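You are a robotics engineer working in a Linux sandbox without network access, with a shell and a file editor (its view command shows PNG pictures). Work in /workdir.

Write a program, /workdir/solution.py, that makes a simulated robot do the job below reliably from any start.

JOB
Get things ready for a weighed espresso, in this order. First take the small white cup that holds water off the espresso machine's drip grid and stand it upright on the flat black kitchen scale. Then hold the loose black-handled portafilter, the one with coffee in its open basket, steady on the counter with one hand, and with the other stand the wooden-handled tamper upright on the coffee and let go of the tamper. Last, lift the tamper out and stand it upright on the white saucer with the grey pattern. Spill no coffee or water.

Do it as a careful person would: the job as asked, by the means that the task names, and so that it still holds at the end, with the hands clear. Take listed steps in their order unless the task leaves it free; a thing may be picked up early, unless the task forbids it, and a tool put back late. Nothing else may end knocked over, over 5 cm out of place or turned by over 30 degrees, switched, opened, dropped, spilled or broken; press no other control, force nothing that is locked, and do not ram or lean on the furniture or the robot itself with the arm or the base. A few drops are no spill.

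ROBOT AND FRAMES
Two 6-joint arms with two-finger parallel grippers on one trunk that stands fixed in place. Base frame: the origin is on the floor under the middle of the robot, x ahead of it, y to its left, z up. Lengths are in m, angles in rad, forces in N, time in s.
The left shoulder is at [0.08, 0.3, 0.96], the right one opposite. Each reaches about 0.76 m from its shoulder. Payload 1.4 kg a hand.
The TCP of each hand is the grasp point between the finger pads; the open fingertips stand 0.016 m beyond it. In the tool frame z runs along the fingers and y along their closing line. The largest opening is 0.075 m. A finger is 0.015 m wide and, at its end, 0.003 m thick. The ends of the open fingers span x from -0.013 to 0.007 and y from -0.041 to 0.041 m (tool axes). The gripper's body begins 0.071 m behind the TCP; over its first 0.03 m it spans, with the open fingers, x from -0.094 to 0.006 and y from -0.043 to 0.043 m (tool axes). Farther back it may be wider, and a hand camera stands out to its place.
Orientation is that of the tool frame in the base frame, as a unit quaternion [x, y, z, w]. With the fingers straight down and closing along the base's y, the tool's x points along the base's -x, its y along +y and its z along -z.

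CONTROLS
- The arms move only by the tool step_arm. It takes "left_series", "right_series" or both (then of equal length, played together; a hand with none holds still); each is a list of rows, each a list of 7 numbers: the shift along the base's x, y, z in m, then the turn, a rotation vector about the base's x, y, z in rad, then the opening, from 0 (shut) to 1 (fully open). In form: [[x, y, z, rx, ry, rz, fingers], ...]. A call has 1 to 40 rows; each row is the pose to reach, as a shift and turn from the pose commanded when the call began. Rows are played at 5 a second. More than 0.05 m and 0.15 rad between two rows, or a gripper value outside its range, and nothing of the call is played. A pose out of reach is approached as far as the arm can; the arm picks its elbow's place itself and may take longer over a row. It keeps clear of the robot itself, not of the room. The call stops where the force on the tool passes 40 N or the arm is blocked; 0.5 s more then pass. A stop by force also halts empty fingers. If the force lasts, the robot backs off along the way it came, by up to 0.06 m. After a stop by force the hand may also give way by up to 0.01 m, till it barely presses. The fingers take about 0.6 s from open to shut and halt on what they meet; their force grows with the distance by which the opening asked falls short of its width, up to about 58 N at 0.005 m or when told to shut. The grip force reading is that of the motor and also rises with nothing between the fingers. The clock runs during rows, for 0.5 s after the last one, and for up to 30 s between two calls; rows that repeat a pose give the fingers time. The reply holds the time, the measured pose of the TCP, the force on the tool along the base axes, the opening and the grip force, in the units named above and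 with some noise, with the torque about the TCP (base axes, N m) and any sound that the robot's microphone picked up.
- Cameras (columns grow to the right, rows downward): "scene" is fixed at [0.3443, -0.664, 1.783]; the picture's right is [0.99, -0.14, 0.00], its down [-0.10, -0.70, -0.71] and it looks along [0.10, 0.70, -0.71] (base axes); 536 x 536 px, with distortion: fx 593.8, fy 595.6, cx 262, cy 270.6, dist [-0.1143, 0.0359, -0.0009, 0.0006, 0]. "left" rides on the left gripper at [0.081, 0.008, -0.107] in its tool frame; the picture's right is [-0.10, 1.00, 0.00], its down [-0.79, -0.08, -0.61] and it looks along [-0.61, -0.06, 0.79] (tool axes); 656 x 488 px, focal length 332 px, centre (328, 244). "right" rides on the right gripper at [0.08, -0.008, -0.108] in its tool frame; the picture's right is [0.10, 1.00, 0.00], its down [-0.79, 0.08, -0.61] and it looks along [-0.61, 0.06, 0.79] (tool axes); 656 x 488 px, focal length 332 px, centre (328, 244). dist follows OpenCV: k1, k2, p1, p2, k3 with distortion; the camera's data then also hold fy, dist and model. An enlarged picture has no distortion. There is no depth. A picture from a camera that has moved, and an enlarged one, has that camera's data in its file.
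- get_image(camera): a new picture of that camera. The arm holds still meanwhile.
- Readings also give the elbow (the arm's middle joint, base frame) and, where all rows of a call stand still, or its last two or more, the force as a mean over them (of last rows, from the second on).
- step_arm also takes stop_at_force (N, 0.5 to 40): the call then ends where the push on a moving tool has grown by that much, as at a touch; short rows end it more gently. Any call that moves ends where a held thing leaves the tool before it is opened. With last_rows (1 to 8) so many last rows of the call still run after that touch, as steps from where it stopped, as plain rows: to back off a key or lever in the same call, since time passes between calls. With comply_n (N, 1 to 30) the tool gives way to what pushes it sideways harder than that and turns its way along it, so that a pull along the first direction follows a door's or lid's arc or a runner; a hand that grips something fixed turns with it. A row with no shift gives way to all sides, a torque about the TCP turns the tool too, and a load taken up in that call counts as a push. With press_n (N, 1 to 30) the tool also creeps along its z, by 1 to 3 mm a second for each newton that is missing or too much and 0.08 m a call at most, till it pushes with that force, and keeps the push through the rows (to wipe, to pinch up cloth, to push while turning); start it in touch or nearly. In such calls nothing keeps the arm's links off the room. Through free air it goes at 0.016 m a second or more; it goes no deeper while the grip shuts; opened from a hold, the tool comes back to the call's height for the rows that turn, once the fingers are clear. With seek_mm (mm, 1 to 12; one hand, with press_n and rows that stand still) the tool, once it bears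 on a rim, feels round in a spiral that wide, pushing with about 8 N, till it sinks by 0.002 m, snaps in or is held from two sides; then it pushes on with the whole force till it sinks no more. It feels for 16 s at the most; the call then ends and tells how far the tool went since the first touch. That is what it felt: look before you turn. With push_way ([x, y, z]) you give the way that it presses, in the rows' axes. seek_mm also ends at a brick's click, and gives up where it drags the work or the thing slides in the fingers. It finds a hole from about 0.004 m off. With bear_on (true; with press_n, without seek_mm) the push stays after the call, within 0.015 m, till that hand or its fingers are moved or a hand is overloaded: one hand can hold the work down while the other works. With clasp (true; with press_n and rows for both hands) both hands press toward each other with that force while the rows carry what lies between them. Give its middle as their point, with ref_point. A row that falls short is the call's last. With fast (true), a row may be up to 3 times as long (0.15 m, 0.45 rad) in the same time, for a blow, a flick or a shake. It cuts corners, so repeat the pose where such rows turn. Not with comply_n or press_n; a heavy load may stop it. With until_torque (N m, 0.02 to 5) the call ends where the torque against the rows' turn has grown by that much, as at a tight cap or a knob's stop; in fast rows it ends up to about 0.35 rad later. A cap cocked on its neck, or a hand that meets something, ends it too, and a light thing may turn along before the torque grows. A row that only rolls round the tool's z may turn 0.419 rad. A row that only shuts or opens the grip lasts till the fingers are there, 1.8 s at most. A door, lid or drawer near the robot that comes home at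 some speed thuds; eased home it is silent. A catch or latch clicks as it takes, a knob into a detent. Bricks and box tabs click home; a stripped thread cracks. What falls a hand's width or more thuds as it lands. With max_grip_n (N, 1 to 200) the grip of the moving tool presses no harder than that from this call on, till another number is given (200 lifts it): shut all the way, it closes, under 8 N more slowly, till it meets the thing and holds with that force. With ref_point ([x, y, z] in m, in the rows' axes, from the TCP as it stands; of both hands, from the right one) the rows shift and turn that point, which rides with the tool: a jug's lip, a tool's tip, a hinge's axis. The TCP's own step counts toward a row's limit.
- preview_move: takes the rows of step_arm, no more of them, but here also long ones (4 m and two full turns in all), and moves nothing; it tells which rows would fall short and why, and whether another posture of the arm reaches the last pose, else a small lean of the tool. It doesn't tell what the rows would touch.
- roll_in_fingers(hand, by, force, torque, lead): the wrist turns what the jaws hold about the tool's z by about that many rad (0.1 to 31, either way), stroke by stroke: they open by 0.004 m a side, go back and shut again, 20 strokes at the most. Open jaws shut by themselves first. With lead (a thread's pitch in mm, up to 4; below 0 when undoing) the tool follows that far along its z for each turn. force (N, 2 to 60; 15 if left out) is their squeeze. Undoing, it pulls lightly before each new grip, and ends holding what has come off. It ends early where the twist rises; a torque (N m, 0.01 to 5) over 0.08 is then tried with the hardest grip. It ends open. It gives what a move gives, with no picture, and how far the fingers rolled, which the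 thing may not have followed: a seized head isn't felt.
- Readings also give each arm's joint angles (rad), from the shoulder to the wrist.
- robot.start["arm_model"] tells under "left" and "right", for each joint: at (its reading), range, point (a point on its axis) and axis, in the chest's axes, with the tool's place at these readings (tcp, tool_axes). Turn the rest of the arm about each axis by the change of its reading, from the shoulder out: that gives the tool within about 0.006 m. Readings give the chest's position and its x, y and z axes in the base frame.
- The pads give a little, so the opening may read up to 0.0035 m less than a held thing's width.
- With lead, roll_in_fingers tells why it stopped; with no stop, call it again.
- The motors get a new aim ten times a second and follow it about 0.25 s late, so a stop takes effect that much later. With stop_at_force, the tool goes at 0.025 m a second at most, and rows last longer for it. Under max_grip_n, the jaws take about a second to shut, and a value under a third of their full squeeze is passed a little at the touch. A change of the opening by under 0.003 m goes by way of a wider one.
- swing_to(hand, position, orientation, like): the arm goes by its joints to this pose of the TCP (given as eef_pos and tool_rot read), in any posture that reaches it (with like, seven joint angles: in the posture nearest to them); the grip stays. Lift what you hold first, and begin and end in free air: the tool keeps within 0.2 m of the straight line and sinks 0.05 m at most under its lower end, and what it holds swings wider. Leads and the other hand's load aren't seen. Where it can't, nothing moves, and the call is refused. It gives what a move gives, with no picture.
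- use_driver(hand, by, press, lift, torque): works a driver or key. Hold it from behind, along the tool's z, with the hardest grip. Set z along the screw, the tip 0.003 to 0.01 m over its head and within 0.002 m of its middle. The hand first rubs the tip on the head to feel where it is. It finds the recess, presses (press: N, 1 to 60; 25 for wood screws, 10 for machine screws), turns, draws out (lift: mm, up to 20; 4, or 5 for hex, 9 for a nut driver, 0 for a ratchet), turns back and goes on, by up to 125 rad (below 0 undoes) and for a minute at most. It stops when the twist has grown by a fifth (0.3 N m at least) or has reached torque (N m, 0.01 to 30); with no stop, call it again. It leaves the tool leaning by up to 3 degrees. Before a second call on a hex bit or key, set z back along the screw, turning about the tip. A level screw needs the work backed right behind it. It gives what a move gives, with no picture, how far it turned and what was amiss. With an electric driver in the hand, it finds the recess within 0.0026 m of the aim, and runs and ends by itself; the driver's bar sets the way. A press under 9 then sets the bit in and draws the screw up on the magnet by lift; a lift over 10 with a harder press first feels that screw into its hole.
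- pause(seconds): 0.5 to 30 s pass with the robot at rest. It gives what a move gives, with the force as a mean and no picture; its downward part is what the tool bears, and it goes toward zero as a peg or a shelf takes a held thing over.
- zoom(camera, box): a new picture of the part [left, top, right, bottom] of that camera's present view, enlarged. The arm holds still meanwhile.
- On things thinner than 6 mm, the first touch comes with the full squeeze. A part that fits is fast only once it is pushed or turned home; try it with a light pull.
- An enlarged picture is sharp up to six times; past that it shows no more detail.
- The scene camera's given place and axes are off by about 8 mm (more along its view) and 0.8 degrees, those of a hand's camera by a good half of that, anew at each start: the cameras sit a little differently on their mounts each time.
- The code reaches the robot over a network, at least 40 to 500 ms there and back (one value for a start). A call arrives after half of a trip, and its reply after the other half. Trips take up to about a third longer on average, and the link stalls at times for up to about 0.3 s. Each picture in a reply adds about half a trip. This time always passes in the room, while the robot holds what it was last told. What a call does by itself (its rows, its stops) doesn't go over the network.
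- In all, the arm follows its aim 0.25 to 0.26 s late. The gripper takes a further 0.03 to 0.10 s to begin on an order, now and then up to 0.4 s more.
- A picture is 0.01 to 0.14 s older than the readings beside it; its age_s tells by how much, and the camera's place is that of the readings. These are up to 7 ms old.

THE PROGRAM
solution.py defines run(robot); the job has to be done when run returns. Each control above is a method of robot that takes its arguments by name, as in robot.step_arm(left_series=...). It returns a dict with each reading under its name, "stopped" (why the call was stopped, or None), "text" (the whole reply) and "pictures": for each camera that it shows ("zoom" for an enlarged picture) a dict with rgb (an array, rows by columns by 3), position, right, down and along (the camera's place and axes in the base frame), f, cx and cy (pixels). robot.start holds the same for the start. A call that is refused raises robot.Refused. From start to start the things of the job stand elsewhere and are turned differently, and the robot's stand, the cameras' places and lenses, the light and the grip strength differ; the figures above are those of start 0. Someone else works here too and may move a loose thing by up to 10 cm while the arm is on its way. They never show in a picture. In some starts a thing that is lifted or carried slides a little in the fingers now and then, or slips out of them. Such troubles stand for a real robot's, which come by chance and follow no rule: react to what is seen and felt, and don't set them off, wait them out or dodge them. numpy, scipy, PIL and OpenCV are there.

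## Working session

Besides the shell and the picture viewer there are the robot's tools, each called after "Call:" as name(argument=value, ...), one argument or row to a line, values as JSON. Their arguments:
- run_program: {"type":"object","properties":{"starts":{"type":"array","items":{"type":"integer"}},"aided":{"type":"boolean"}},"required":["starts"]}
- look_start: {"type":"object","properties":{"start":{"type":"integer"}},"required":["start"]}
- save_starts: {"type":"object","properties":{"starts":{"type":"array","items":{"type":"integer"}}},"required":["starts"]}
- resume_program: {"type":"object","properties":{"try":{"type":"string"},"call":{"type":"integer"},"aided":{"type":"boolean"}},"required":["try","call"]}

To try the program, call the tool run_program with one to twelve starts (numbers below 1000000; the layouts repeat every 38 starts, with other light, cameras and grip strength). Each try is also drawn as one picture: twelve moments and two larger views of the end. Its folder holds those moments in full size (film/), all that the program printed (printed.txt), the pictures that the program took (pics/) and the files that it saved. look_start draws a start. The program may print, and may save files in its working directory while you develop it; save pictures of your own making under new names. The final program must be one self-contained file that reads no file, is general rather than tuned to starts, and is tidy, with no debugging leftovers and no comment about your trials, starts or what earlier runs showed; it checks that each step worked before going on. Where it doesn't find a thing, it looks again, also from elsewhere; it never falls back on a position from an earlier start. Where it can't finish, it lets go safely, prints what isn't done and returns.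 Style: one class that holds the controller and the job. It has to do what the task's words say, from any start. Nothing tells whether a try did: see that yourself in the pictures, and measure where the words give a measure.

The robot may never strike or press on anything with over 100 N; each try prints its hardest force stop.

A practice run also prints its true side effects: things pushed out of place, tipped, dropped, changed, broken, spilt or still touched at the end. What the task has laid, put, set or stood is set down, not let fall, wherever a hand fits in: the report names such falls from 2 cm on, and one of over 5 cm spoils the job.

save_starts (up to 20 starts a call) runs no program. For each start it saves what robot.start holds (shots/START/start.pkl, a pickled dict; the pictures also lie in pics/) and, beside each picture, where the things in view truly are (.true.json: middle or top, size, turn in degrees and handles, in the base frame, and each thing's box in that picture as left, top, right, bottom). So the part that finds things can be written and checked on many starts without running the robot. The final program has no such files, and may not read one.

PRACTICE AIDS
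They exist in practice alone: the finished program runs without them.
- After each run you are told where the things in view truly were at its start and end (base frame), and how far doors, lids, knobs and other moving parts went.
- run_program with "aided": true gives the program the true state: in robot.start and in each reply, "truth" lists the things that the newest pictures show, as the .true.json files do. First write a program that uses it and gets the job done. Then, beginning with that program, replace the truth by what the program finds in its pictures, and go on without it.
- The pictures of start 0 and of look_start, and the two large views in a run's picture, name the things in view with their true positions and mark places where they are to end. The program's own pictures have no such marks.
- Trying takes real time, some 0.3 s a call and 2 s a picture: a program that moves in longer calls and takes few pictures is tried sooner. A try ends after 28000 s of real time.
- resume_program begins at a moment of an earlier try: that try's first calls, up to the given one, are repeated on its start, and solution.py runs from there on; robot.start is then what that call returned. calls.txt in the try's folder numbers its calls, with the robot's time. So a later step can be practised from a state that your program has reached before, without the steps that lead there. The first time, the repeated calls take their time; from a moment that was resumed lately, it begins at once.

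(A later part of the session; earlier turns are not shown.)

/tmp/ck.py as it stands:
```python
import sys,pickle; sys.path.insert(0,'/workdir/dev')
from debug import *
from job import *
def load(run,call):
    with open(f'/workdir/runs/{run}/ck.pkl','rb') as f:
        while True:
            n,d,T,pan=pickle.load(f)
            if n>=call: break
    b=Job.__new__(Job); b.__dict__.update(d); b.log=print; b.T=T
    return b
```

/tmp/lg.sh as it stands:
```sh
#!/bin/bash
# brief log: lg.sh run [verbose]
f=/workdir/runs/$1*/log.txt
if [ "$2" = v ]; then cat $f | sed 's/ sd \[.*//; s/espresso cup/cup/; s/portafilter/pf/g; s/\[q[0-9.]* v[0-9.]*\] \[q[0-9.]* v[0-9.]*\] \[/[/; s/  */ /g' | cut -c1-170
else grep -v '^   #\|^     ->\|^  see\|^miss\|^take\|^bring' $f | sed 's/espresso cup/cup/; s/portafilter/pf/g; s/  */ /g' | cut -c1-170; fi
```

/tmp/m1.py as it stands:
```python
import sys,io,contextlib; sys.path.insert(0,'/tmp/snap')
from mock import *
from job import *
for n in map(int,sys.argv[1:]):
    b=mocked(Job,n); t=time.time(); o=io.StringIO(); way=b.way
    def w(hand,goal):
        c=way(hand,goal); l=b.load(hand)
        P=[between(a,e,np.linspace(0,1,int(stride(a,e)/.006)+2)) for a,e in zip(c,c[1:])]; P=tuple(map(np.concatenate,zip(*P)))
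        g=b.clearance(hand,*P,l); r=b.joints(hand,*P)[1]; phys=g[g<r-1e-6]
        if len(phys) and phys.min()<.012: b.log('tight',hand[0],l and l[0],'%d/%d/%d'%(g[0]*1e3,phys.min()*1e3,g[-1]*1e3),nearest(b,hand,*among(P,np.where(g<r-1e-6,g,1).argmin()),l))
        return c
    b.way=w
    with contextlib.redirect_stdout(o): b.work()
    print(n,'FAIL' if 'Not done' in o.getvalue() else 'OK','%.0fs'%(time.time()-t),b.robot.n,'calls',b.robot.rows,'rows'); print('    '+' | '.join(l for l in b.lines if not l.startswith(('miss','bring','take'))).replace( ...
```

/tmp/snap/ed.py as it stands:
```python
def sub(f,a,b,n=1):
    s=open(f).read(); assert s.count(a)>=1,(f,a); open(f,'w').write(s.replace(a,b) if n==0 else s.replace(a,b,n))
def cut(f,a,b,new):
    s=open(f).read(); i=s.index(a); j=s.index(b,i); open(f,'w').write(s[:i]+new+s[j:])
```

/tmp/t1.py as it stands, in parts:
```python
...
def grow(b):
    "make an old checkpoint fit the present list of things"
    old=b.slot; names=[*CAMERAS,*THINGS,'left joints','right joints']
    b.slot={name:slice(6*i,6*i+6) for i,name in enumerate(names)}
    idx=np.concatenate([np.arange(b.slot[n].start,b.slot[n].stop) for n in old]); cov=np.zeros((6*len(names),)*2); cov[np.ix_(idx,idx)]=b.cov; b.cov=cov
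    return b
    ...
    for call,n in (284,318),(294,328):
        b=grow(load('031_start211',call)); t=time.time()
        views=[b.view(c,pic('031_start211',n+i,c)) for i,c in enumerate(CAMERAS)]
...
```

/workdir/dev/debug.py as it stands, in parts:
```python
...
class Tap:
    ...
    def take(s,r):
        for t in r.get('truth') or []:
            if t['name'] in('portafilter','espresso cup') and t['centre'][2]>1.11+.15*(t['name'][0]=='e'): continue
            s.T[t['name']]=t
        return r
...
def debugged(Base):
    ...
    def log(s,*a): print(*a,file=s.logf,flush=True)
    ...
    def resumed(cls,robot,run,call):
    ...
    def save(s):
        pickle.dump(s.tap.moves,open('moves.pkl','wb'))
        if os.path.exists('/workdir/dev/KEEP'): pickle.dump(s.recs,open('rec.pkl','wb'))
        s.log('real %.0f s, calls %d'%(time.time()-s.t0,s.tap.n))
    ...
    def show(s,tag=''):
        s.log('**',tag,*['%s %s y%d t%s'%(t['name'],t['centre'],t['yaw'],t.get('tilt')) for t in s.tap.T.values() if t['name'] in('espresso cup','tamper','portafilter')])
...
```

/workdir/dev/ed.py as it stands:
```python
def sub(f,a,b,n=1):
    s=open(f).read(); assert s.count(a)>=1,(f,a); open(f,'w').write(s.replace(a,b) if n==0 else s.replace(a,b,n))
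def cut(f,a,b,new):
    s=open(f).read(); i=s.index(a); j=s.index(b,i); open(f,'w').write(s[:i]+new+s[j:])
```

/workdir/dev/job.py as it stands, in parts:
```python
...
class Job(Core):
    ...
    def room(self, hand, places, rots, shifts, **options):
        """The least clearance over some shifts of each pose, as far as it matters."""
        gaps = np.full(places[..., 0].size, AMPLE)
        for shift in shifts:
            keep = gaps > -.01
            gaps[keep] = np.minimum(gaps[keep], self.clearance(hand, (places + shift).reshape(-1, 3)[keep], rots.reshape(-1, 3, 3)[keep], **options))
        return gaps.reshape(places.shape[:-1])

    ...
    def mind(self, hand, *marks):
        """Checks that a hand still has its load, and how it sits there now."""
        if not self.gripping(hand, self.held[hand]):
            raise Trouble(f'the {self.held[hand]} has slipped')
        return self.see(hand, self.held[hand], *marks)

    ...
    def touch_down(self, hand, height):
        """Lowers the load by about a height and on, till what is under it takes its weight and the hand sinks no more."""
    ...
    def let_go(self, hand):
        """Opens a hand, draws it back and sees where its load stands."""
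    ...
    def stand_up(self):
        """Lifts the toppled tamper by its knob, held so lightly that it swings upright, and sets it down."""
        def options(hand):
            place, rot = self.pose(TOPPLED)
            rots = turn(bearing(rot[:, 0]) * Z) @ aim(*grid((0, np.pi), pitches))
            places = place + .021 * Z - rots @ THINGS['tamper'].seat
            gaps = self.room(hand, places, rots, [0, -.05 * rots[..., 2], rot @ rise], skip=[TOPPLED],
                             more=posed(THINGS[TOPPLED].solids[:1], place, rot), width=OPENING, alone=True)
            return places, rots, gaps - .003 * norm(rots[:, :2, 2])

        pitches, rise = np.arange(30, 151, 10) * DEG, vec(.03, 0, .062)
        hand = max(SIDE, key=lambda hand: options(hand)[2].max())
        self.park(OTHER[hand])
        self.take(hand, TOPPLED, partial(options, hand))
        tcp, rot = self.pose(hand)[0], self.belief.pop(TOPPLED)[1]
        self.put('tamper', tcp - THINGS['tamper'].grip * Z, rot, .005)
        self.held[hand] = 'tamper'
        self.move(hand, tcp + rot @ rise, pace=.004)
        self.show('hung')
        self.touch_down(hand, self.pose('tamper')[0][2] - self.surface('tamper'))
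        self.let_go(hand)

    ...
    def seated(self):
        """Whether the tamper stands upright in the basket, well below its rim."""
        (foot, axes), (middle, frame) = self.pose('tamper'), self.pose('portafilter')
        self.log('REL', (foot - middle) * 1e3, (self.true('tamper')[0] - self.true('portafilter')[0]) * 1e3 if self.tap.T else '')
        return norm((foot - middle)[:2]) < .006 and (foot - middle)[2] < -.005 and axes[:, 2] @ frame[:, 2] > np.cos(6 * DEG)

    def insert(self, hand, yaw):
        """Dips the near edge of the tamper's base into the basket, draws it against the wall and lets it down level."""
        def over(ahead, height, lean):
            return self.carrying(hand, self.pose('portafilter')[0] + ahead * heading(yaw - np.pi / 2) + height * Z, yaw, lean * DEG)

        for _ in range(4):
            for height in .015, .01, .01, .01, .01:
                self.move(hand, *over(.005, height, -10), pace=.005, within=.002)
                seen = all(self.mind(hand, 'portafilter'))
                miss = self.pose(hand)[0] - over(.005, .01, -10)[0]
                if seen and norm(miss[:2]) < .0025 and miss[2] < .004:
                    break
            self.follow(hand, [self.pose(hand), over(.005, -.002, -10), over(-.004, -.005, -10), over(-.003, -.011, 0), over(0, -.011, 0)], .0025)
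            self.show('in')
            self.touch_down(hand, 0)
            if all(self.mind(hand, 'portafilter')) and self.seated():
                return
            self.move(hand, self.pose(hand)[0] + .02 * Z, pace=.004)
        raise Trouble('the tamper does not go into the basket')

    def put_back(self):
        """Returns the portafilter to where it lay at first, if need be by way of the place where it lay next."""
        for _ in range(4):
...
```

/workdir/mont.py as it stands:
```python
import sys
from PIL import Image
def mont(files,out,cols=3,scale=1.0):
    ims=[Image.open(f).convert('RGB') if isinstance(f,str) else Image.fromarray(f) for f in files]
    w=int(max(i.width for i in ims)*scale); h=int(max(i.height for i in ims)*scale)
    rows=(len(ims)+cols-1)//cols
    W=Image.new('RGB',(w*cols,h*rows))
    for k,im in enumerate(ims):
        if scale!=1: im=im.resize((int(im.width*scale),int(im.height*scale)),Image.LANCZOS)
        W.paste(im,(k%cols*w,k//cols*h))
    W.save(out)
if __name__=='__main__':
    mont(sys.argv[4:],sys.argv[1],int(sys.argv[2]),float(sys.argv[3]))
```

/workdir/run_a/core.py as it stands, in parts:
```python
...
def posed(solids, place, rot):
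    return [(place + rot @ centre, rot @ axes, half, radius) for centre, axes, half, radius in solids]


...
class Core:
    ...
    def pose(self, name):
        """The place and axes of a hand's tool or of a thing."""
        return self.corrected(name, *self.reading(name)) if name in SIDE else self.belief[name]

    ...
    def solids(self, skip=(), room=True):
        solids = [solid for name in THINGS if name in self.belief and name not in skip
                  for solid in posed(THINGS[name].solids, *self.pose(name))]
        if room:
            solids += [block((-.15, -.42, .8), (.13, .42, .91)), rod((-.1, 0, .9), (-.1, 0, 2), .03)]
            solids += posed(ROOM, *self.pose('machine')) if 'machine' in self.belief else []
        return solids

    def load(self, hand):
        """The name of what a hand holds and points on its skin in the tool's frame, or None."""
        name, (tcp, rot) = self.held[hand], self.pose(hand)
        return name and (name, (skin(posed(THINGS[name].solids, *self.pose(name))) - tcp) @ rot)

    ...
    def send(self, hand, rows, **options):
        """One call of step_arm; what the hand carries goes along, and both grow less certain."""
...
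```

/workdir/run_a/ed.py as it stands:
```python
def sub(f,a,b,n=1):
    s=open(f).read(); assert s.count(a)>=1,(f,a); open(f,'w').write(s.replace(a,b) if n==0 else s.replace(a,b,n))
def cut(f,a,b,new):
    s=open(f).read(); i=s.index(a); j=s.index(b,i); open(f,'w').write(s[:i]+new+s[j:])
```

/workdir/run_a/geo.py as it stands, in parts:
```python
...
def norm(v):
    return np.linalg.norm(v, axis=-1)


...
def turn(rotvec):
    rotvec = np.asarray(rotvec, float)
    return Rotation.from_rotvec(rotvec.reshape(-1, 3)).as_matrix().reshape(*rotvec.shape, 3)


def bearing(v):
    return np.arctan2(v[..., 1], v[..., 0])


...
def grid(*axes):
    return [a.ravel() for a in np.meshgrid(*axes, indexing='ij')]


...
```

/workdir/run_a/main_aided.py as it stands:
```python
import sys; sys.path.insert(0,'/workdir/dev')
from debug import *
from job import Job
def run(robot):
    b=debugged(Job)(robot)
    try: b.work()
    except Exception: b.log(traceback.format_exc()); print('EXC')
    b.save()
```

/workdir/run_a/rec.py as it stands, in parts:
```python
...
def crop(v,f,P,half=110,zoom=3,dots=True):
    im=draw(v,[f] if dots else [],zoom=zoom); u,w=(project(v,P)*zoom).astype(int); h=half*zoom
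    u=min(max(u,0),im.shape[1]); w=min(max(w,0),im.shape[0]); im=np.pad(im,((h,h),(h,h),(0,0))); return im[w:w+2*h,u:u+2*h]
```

View /workdir/runs/032_start211/film.png

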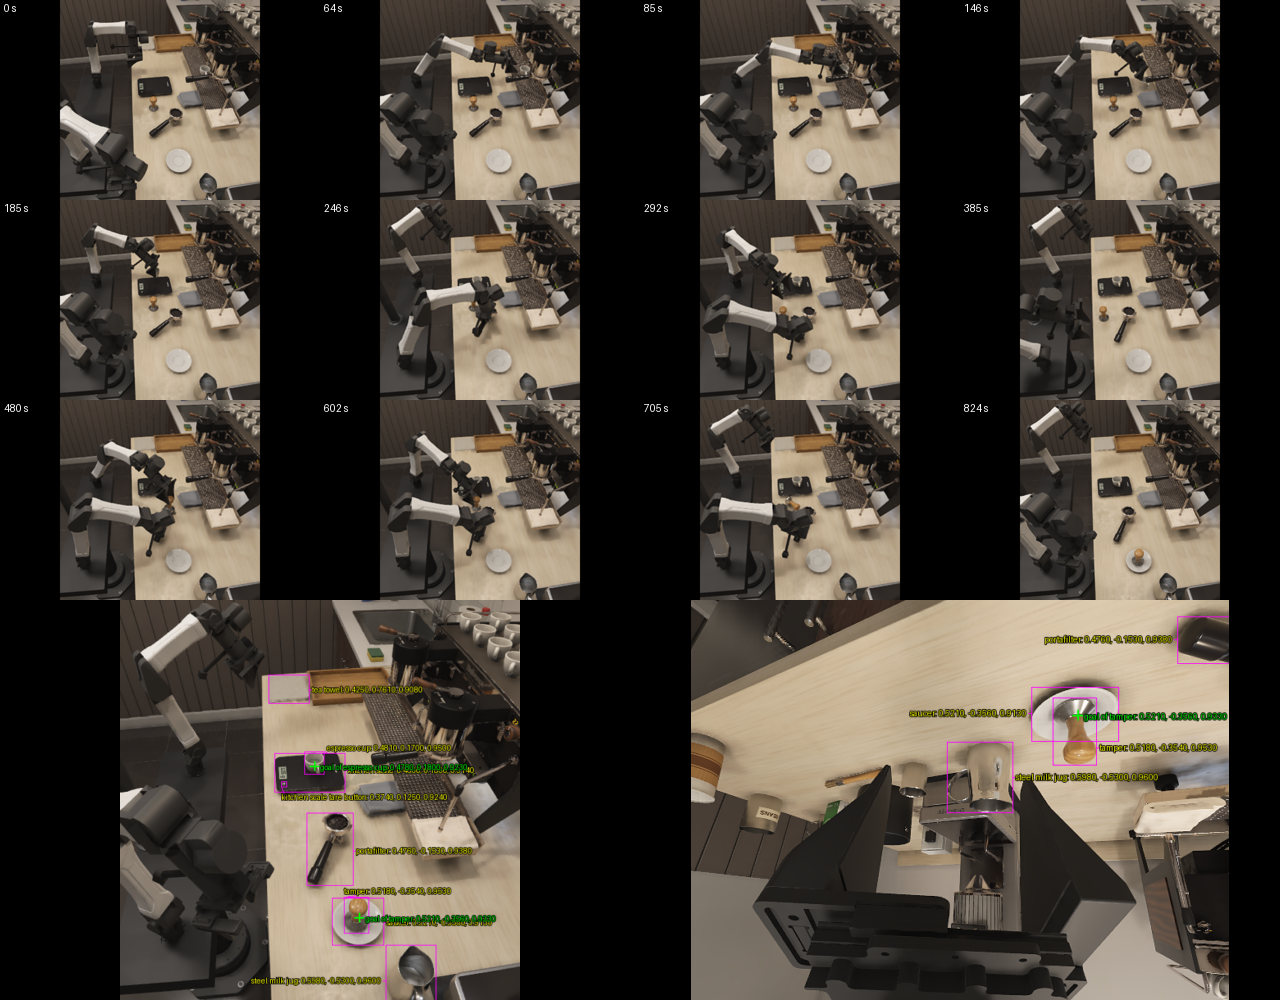

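```bash
cd /workdir; cat > /tmp/t3.py <<'E'
import sys; sys.path.insert(0,'/tmp')
from t1 import *
b=grow(load('031_start211',284)); b.belief.pop('tamper'); b.belief.pop('portafilter'); b.belief.pop('saucer'); b.belief.pop('scale'); b.belief.pop('cup')
def best(slants):
    place,rot=b.pose(TOPPLED); out=[]
    for hand in SIDE:
        yaw,sl,p=grid((0,np.pi),slants,np.arange(30,151,10)*DEG)
        rots=aim(bearing(rot[:,0])+yaw+sl,p); places=place+.021*Z-rots@THINGS['tamper'].seat
        out.append(b.room(hand,places,rots,[0,-.05*rots[...,2],rot@vec(.03,0,.062)],skip=[TOPPLED],more=posed(THINGS[TOPPLED].solids[:1],place,rot),width=OPENING,alone=True).max())
    return max(out)
for sl in ([0],[-20,0,20],[-30,-15,0,15,30]):
  print(sl)
  for x in .38,.46,.54,.6:
    row=[]
    for y in -.3,-.15,0,.1:
        ok=[]
        for yaw in range(0,360,15):
            b.put(TOPPLED,vec(x,y,COUNTER),turn(yaw*DEG*Z),.003); ok.append(best(np.array(sl)*DEG)>0)
        row.append('%.2f'%np.mean(ok))
    print(x,row)
E
python /tmp/t3.py; ls runs/031_start211/fits | sed -n '154,158p'
```

```text
[0]
0.38 ['1.00', '1.00', '1.00', '1.00']
0.46 ['1.00', '1.00', '1.00', '1.00']
0.54 ['0.83', '0.83', '0.54', '0.79']
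0.6 ['0.75', '0.67', '0.00', '0.17']
[-20, 0, 20]
0.38 ['1.00', '1.00', '1.00', '1.00']
0.46 ['1.00', '1.00', '1.00', '1.00']
0.54 ['1.00', '1.00', '0.92', '0.96']
0.6 ['0.96', '0.92', '0.00', '0.38']
[-30, -15, 0, 15, 30]
0.38 ['1.00', '1.00', '1.00', '1.00']
0.46 ['1.00', '1.00', '1.00', '1.00']
0.54 ['1.00', '1.00', '1.00', '1.00']
0.6 ['1.00', '0.96', '0.00', '0.46']
154_left_tamper.jpg
155_left_portafilter.jpg
156_left_tamper.jpg
157_left_portafilter.jpg
158_left_tamper.jpg
```

```bash
cd /workdir; python - <<'E'
import sys; sys.path.insert(0,'dev')
from ed import sub
J='dev/job.py'
sub(J,"""            rots = turn(bearing(rot[:, 0]) * Z) @ aim(*grid((0, np.pi), pitches))
""","""            rots = aim(bearing(rot[:, 0]) + yaws, pitches)
""")
sub(J,"gaps - .003 * norm(rots[:, :2, 2])","gaps - .003 * abs(np.cos(pitches)) - .015 * abs(np.sin(yaws))")
sub(J,"""        pitches, rise = np.arange(30, 151, 10) * DEG, vec(.03, 0, .062)
""","""        yaws, pitches = grid(np.radians([-20, 0, 20, 160, 180, 200]), np.arange(30, 151, 10) * DEG)
        rise = vec(.03, 0, .062)
""")
E
cd runs/031_start211/fits; python - <<'E'
from PIL import Image
import sys; sys.path.insert(0,'/workdir')
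from mont import mont
import numpy as np
mont([np.array(Image.open(f).crop((160,20,500,330))) for f in ['155_left_portafilter.jpg','156_left_tamper.jpg','160_left_tamper.jpg','168_left_tamper.jpg','206_left_portafilter.jpg','207_left_tamper.jpg']],'/tmp/a.png',3,1.5)
E
```

```text
(no output)
```

View /tmp/a.png

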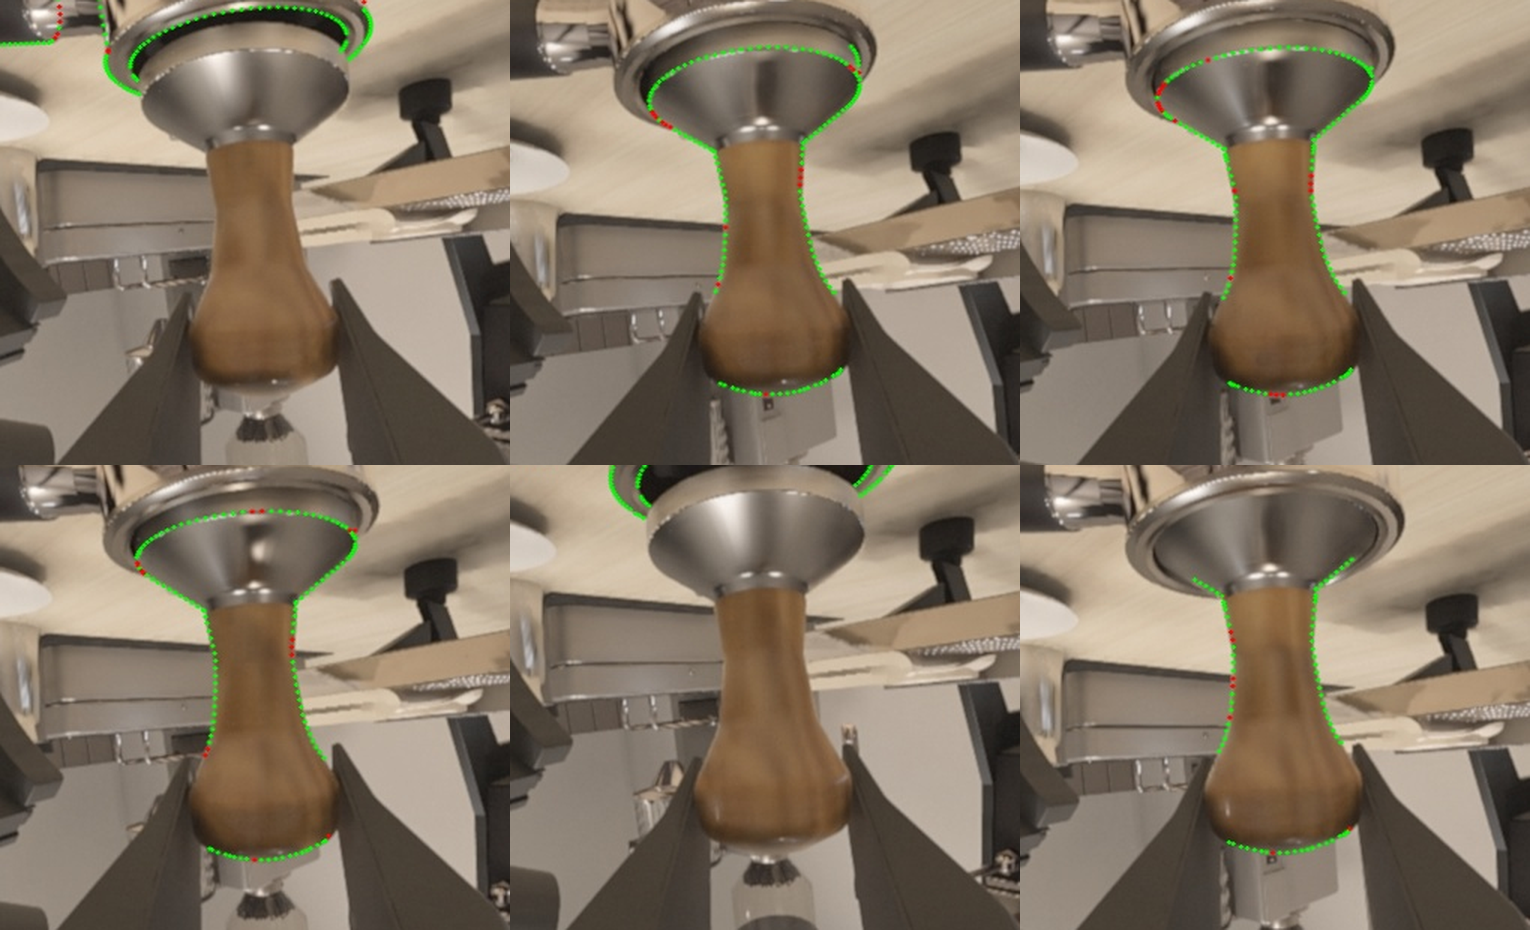

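```bash
cd /workdir; cp dev/*.py run_a/; cat > solution.py <<'E'
import sys; sys.path.insert(0,'/workdir/run_a')
from debug import *
from job import Job
def run(robot):
    b=debugged(Job).resumed(robot,'031_start211',177)
    try:
        b.show('before')
        b.send('left',[[0]*7]*2,press_n=4,seek_mm=4,push_way=[0,0,-1]); print(b.read['text'][:900])
        b.show('after'); b.log(b.mind('left','portafilter'),b.seated())
        b.let_go('left'); b.log(b.seated())
    except Exception: b.log(traceback.format_exc()); print('EXC')
    b.save()
E
```

```text
(no output)
```

Call:
resume_program(
  try="031_start211",
  call=177,
  aided=true,
)

```text
start 211: the program ran to its end; ended at 473 s after 5 calls; force stops 0; side effects: spilled 10 ml or g; spilled 4 ml, which were soaked up; left portafilter is still touched; something was spilt; picture: runs/033_start211/film.png
truly, at the start (base frame, m): espresso cup middle [0.772, 0.137, 1.032], turned -98.0 degrees; kitchen scale pan top [0.478, 0.18, 0.923], turned -90.0 degrees; portafilter middle [0.489, -0.148, 0.938], turned -58.0 degrees; tamper middle [0.437, -0.003, 0.948], turned 118.0 degrees; left portafilter top [0.548, -0.111, 0.955], turned -58.0 degrees; saucer middle [0.521, -0.356, 0.913], turned -98.0 degrees; kitchen scale tare button middle [0.374, 0.125, 0.924], slid to -0.0 (shut 0.0, open 0.002); kitchen scale middle [0.46, 0.18, 0.914], turned -90.0 degrees; steel milk jug middle [0.598, -0.53, 0.96], turned -95.0 degrees; dosing cup middle [0.6, -0.68, 0.935], turned -90.0 degrees; top barista drawers barista drawer middle [0.55, 0.58, 0.779], slid to 0.0 (shut 0.0, open 0.475)
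truly, at the end (base frame, m): espresso cup middle [0.481, 0.17, 0.95], turned -77.0 degrees; kitchen scale pan top [0.478, 0.18, 0.923], turned -90.0 degrees; portafilter middle [0.477, -0.154, 0.938], turned -30.0 degrees; tamper middle [0.513, -0.09, 1.008], turned 126.0 degrees; left portafilter top [0.512, -0.092, 0.955], turned -30.0 degrees; saucer middle [0.521, -0.356, 0.913], turned -98.0 degrees; kitchen scale tare button middle [0.374, 0.125, 0.924], slid to -0.0 (shut 0.0, open 0.002); dry rag middle [0.668, 0.031, 0.916], its own corners [[0.611, 0.09, 0.908], [0.607, 0.08, 0.913], [0.591, 0.069, 0.915], [0.612, 0.089, 0.923]], 29% lying open; portafilter middle [0.714, -0.018, 1.123], turned -100.0 degrees; kitchen scale middle [0.46, 0.18, 0.914], turned -90.0 degrees; steam wand rag middle [0.765, -0.201, 1.013], its own corners [[0.836, -0.159, 1.02], [0.837, -0.24, 1.015], [0.698, -0.242, 1.014], [0.697, -0.162, 1.02]], 38% lying open; steel milk jug middle [0.598, -0.53, 0.96], turned -95.0 degrees; steam wand middle [0.775, -0.208, 1.167], turned to -0.0 degrees (shut 0.0, open 30.0); drip grid middle [0.767, 0.129, 1.015], turned -90.0 degrees; right brew lever middle [0.747, -0.011, 1.312], turned to -28.0 degrees (shut -28.0, open 28.0); hot water spout middle [0.805, 0.135, 1.138], turned to 0.0 degrees (shut -24.0, open 24.0)
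truly, parts that move: kitchen scale tare button slides from 0 (shut) to 2 (open) mm: -0 at the start, -0 to -0 on the way, -0 at the end; top barista drawers barista drawer slides from 0 (shut) to 475 (open) mm: 0 at the start, 0 to 0 on the way, 0 at the end; hot water spout turns from -24 (shut) to 24 (open) degrees: 0 at the start, 0 to 0 on the way, 0 at the end; left brew lever turns from -28 (shut) to 28 (open) degrees: -28 at the start, -28 to -28 on the way, -28 at the end; right brew lever turns from -28 (shut) to 28 (open) degrees: -28 at the start, -28 to -28 on the way, -28 at the end; main switch turns from -35 (shut) to 35 (open) degrees: 35 at the start, 35 to 35 on the way, 35 at the end; steam wand turns from 0 (shut) to 30 (open) degrees: -0 at the start, -0 to -0 on the way, -0 at the end; right temperature up key slides from 0 (shut) to 1 (open) mm: -0 at the start, -0 to -0 on the way, -0 at the end
time: 467.3
left_eef_pos: [0.514, -0.0926, 1.0383]
left_tool_rot: [0.298, 0.813, -0.195, 0.461]
left_contact_force: [0.0, -0.8, 0.5]
left_mean force: [0.52, -1.12, 4.07]
left_wrist_torque: [-0.09, 0.01, -0.04]
left_gripper_width: 0.0416
left_grasp_force: 51.2
left_joint angles: [0.698, 0.567, 0.0, 1.19, 0.335, 1.525, 0.023]
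left_elbow: [0.1841, 0.1961, 1.1828]
right_eef_pos: [0.4498, -0.2004, 0.9387]
right_tool_rot: [-0.477, 0.802, 0.172, 0.314]
right_contact_force: [-0.1, 0.1, 0.7]
right_mean force: [1.11, -0.62, 1.55]
right_wrist_torque: [-0.11, 0.07, -0.04]
right_gripper_width: 0.0259
right_grasp_force: 51.2
right_joint angles: [0.093, 0.195, 0.0, 1.861, 0.602, 0.998, -0.836]
right_elbow: [0.131, -0.2931, 1.2191]
left joints allow a turn about the tool's z of: [2.094, -1.92]
the left tool went since the first touch: [0.0022, -0.0026, -0.0071]
chest position: [-0.0001, 0.0001, 0.9599]
```

```bash
cd /workdir; /tmp/lg.sh 033_start211 v | cut -c1-260; cat runs/033_start211/printed.txt; grep "#178" runs/033_start211/log.txt
```

```text
** before cup [0.481, 0.17, 0.95] y-77 t0 pf [0.476, -0.153, 0.938] y-30 t2 tamper [0.512, -0.091, 1.015] y125 t2
 #178 t467.3 l n2 d [0. 0. 0.] p [0.514, -0.0926, 1.0383] F [0.0, -0.8, 0.5] w 0.0416 51.2 {'press_n': 4, 'seek_mm': 4, 'push_way': [0, 0, -1]} stopped in row 2 (left han
** after cup [0.481, 0.17, 0.95] y-77 t0 pf [0.477, -0.154, 0.938] y-30 t2 tamper [0.513, -0.094, 1.008] y125 t2
 see 158 (#179) left tamper [q0.87 v0.39] d [-4.6 4. -0.2] r [ 2.1 2.4 -1.6]
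 -> [ 0.5201 -0.0962 0.9615] err [ 4.5 1.1 -3.7] tilt [-5.6 -0.8] cam b [ 3.7 1.1 -9.2] w [ 1.2 -1.2 0.9]
 see 159 (#179) left pf [q0.80 v0.50] d [ 1. 0.8 -0.5] r [-0.9 -1.3 -1.9]
 -> [ 0.513 -0.0907 0.9707] err [ 1. 1.3 -2.3] tilt [-0.4 -2.5] cam b [ 3.2 0.2 -8.7] w [ 1.3 -1. 1.1]
REL [ 6.3859 -6.2585 -8.76 ] [ 3.5237 -5.2277 -7.8044]
[True, True] False
 #180 t470.1 l n2 d [0. 0. 0.] p [0.5141, -0.0927, 1.0382] F [2.7, -2.2, 1.6] w 0.0745 0.1 {'max_grip_n': 200} 
 #181 t472.7 l n10 d [-39.2 32.9 27. ] p [0.4778, -0.062, 1.0602] F [4.3, -3.9, 1.0] w 0.0745 0.1 
 see 160 (#182) left tamper [q0.66 v0.64] d [-1.3 2.8 2.5] r [-0.5 2.7 3.7]
 see 161 (#182) left tamper [q0.79 v0.69] d [-3.1 4.9 2.1] r [ 0.9 2.9 -0.4]
 -> [ 0.5188 -0.0951 0.9634] err [ 4.5 -1.6 -1.7] tilt [-5. 1.] cam b [ 3.6 0.3 -9.4] w [ 1.3 -1. 1. ]
** stood cup [0.481, 0.17, 0.95] y-77 t0 pf [0.477, -0.154, 0.938] y-30 t2 tamper [0.513, -0.09, 1.008] y126 t2
REL [ 5.8214 -4.4587 -7.2253] [ 2.2973 -1.5681 -7.8321]
False
real 43 s, calls 182
time: 467.3
left_eef_pos: [0.514, -0.0926, 1.0383]
left_tool_rot: [0.298, 0.813, -0.195, 0.461]
left_contact_force: [0.0, -0.8, 0.5]
left_mean force: [0.52, -1.12, 4.07]
left_wrist_torque: [-0.09, 0.01, -0.04]
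left_gripper_width: 0.0416
left_grasp_force: 51.2
left_joint angles: [0.698, 0.567, 0.0, 1.19, 0.335, 1.525, 0.023]
left_elbow: [0.1841, 0.1961, 1.1828]
right_eef_pos: [0.4498, -0.2004, 0.9387]
right_tool_rot: [-0.477, 0.802, 0.172, 0.314]
right_contact_force: [-0.1, 0.1, 0.7]
right_mean force: [1.11, -0.62, 1.55]
right_wrist_torque: [-0.11, 0.07, -0.04]
right_gripper_width: 0.0259
right_grasp_force: 51.2
right_joint angles: [0.093, 0.195, 0.0, 1.861, 0.602, 0.998, -0.836]
right_elbow: [0.131, -0.2931, 1.2191]
left joints allow a turn about the tool's z of: [2.094, -1.92]
the left tool went since the first touch: [0.0022, -0.0026, -0.0071]
chest position: [-0.0001, 0.0001, 0.9599]

   #178 t467.3 l n2 d [0. 0. 0.] p [0.514, -0.0926, 1.0383] F [0.0, -0.8, 0.5] w 0.0416 51.2 {'press_n': 4, 'seek_mm': 4, 'push_way': [0, 0, -1]} stopped in row 2 (left hand): it sank and bears again, or is held from two sides; the commanded pose is now the measured one {'the left tool went since the first touch': [0.0022, -0.0026, -0.0071], 'stopped in row 2 (left hand)': 'it sank and bears again, or is held from two sides; the commanded pose is now the measured one'}
```

```bash
cd /workdir; python - <<'E'
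import sys; sys.path.insert(0,'dev')
from ed import sub
J='dev/job.py'
sub(J,"return norm((foot - middle)[:2]) < .006 and (foot - middle)[2] < -.005 and axes[:, 2] @ frame[:, 2] > np.cos(6 * DEG)","return norm((foot - middle)[:2]) < .012 and (foot - middle)[2] < -.005 and axes[:, 2] @ frame[:, 2] > np.cos(7 * DEG)")
sub(J,"""            self.touch_down(hand, 0)
            if all(self.mind(hand, 'portafilter')) and self.seated():
                return
""","""            self.touch_down(hand, 0)
            seen = all(self.mind(hand, 'portafilter'))
            if seen and not self.seated():
                self.send(hand, np.zeros((2, 7)), press_n=4, seek_mm=4, push_way=[0, 0, -1])
                seen = all(self.mind(hand, 'portafilter'))
            if seen and self.seated():
                return
""")
E
cp dev/*.py run_a/; sed 's#/workdir/dev#/workdir/run_a#' dev/main_aided.py > solution.py; cp dev/*.py /tmp/snap/; OMP_NUM_THREADS=1 python /tmp/m1.py 25
```

```text
25 OK 18s 70 calls 649 rows
    cup left [0.393 0.2   0.905] 0.0176 p5 | cup left 0.0191 p37 | hold 0.025 | tamper left 0.0247 p52 | tamper left 0.0247 p52 | off [[0. 0. 0.]
 [0. 0. 0.]]
```

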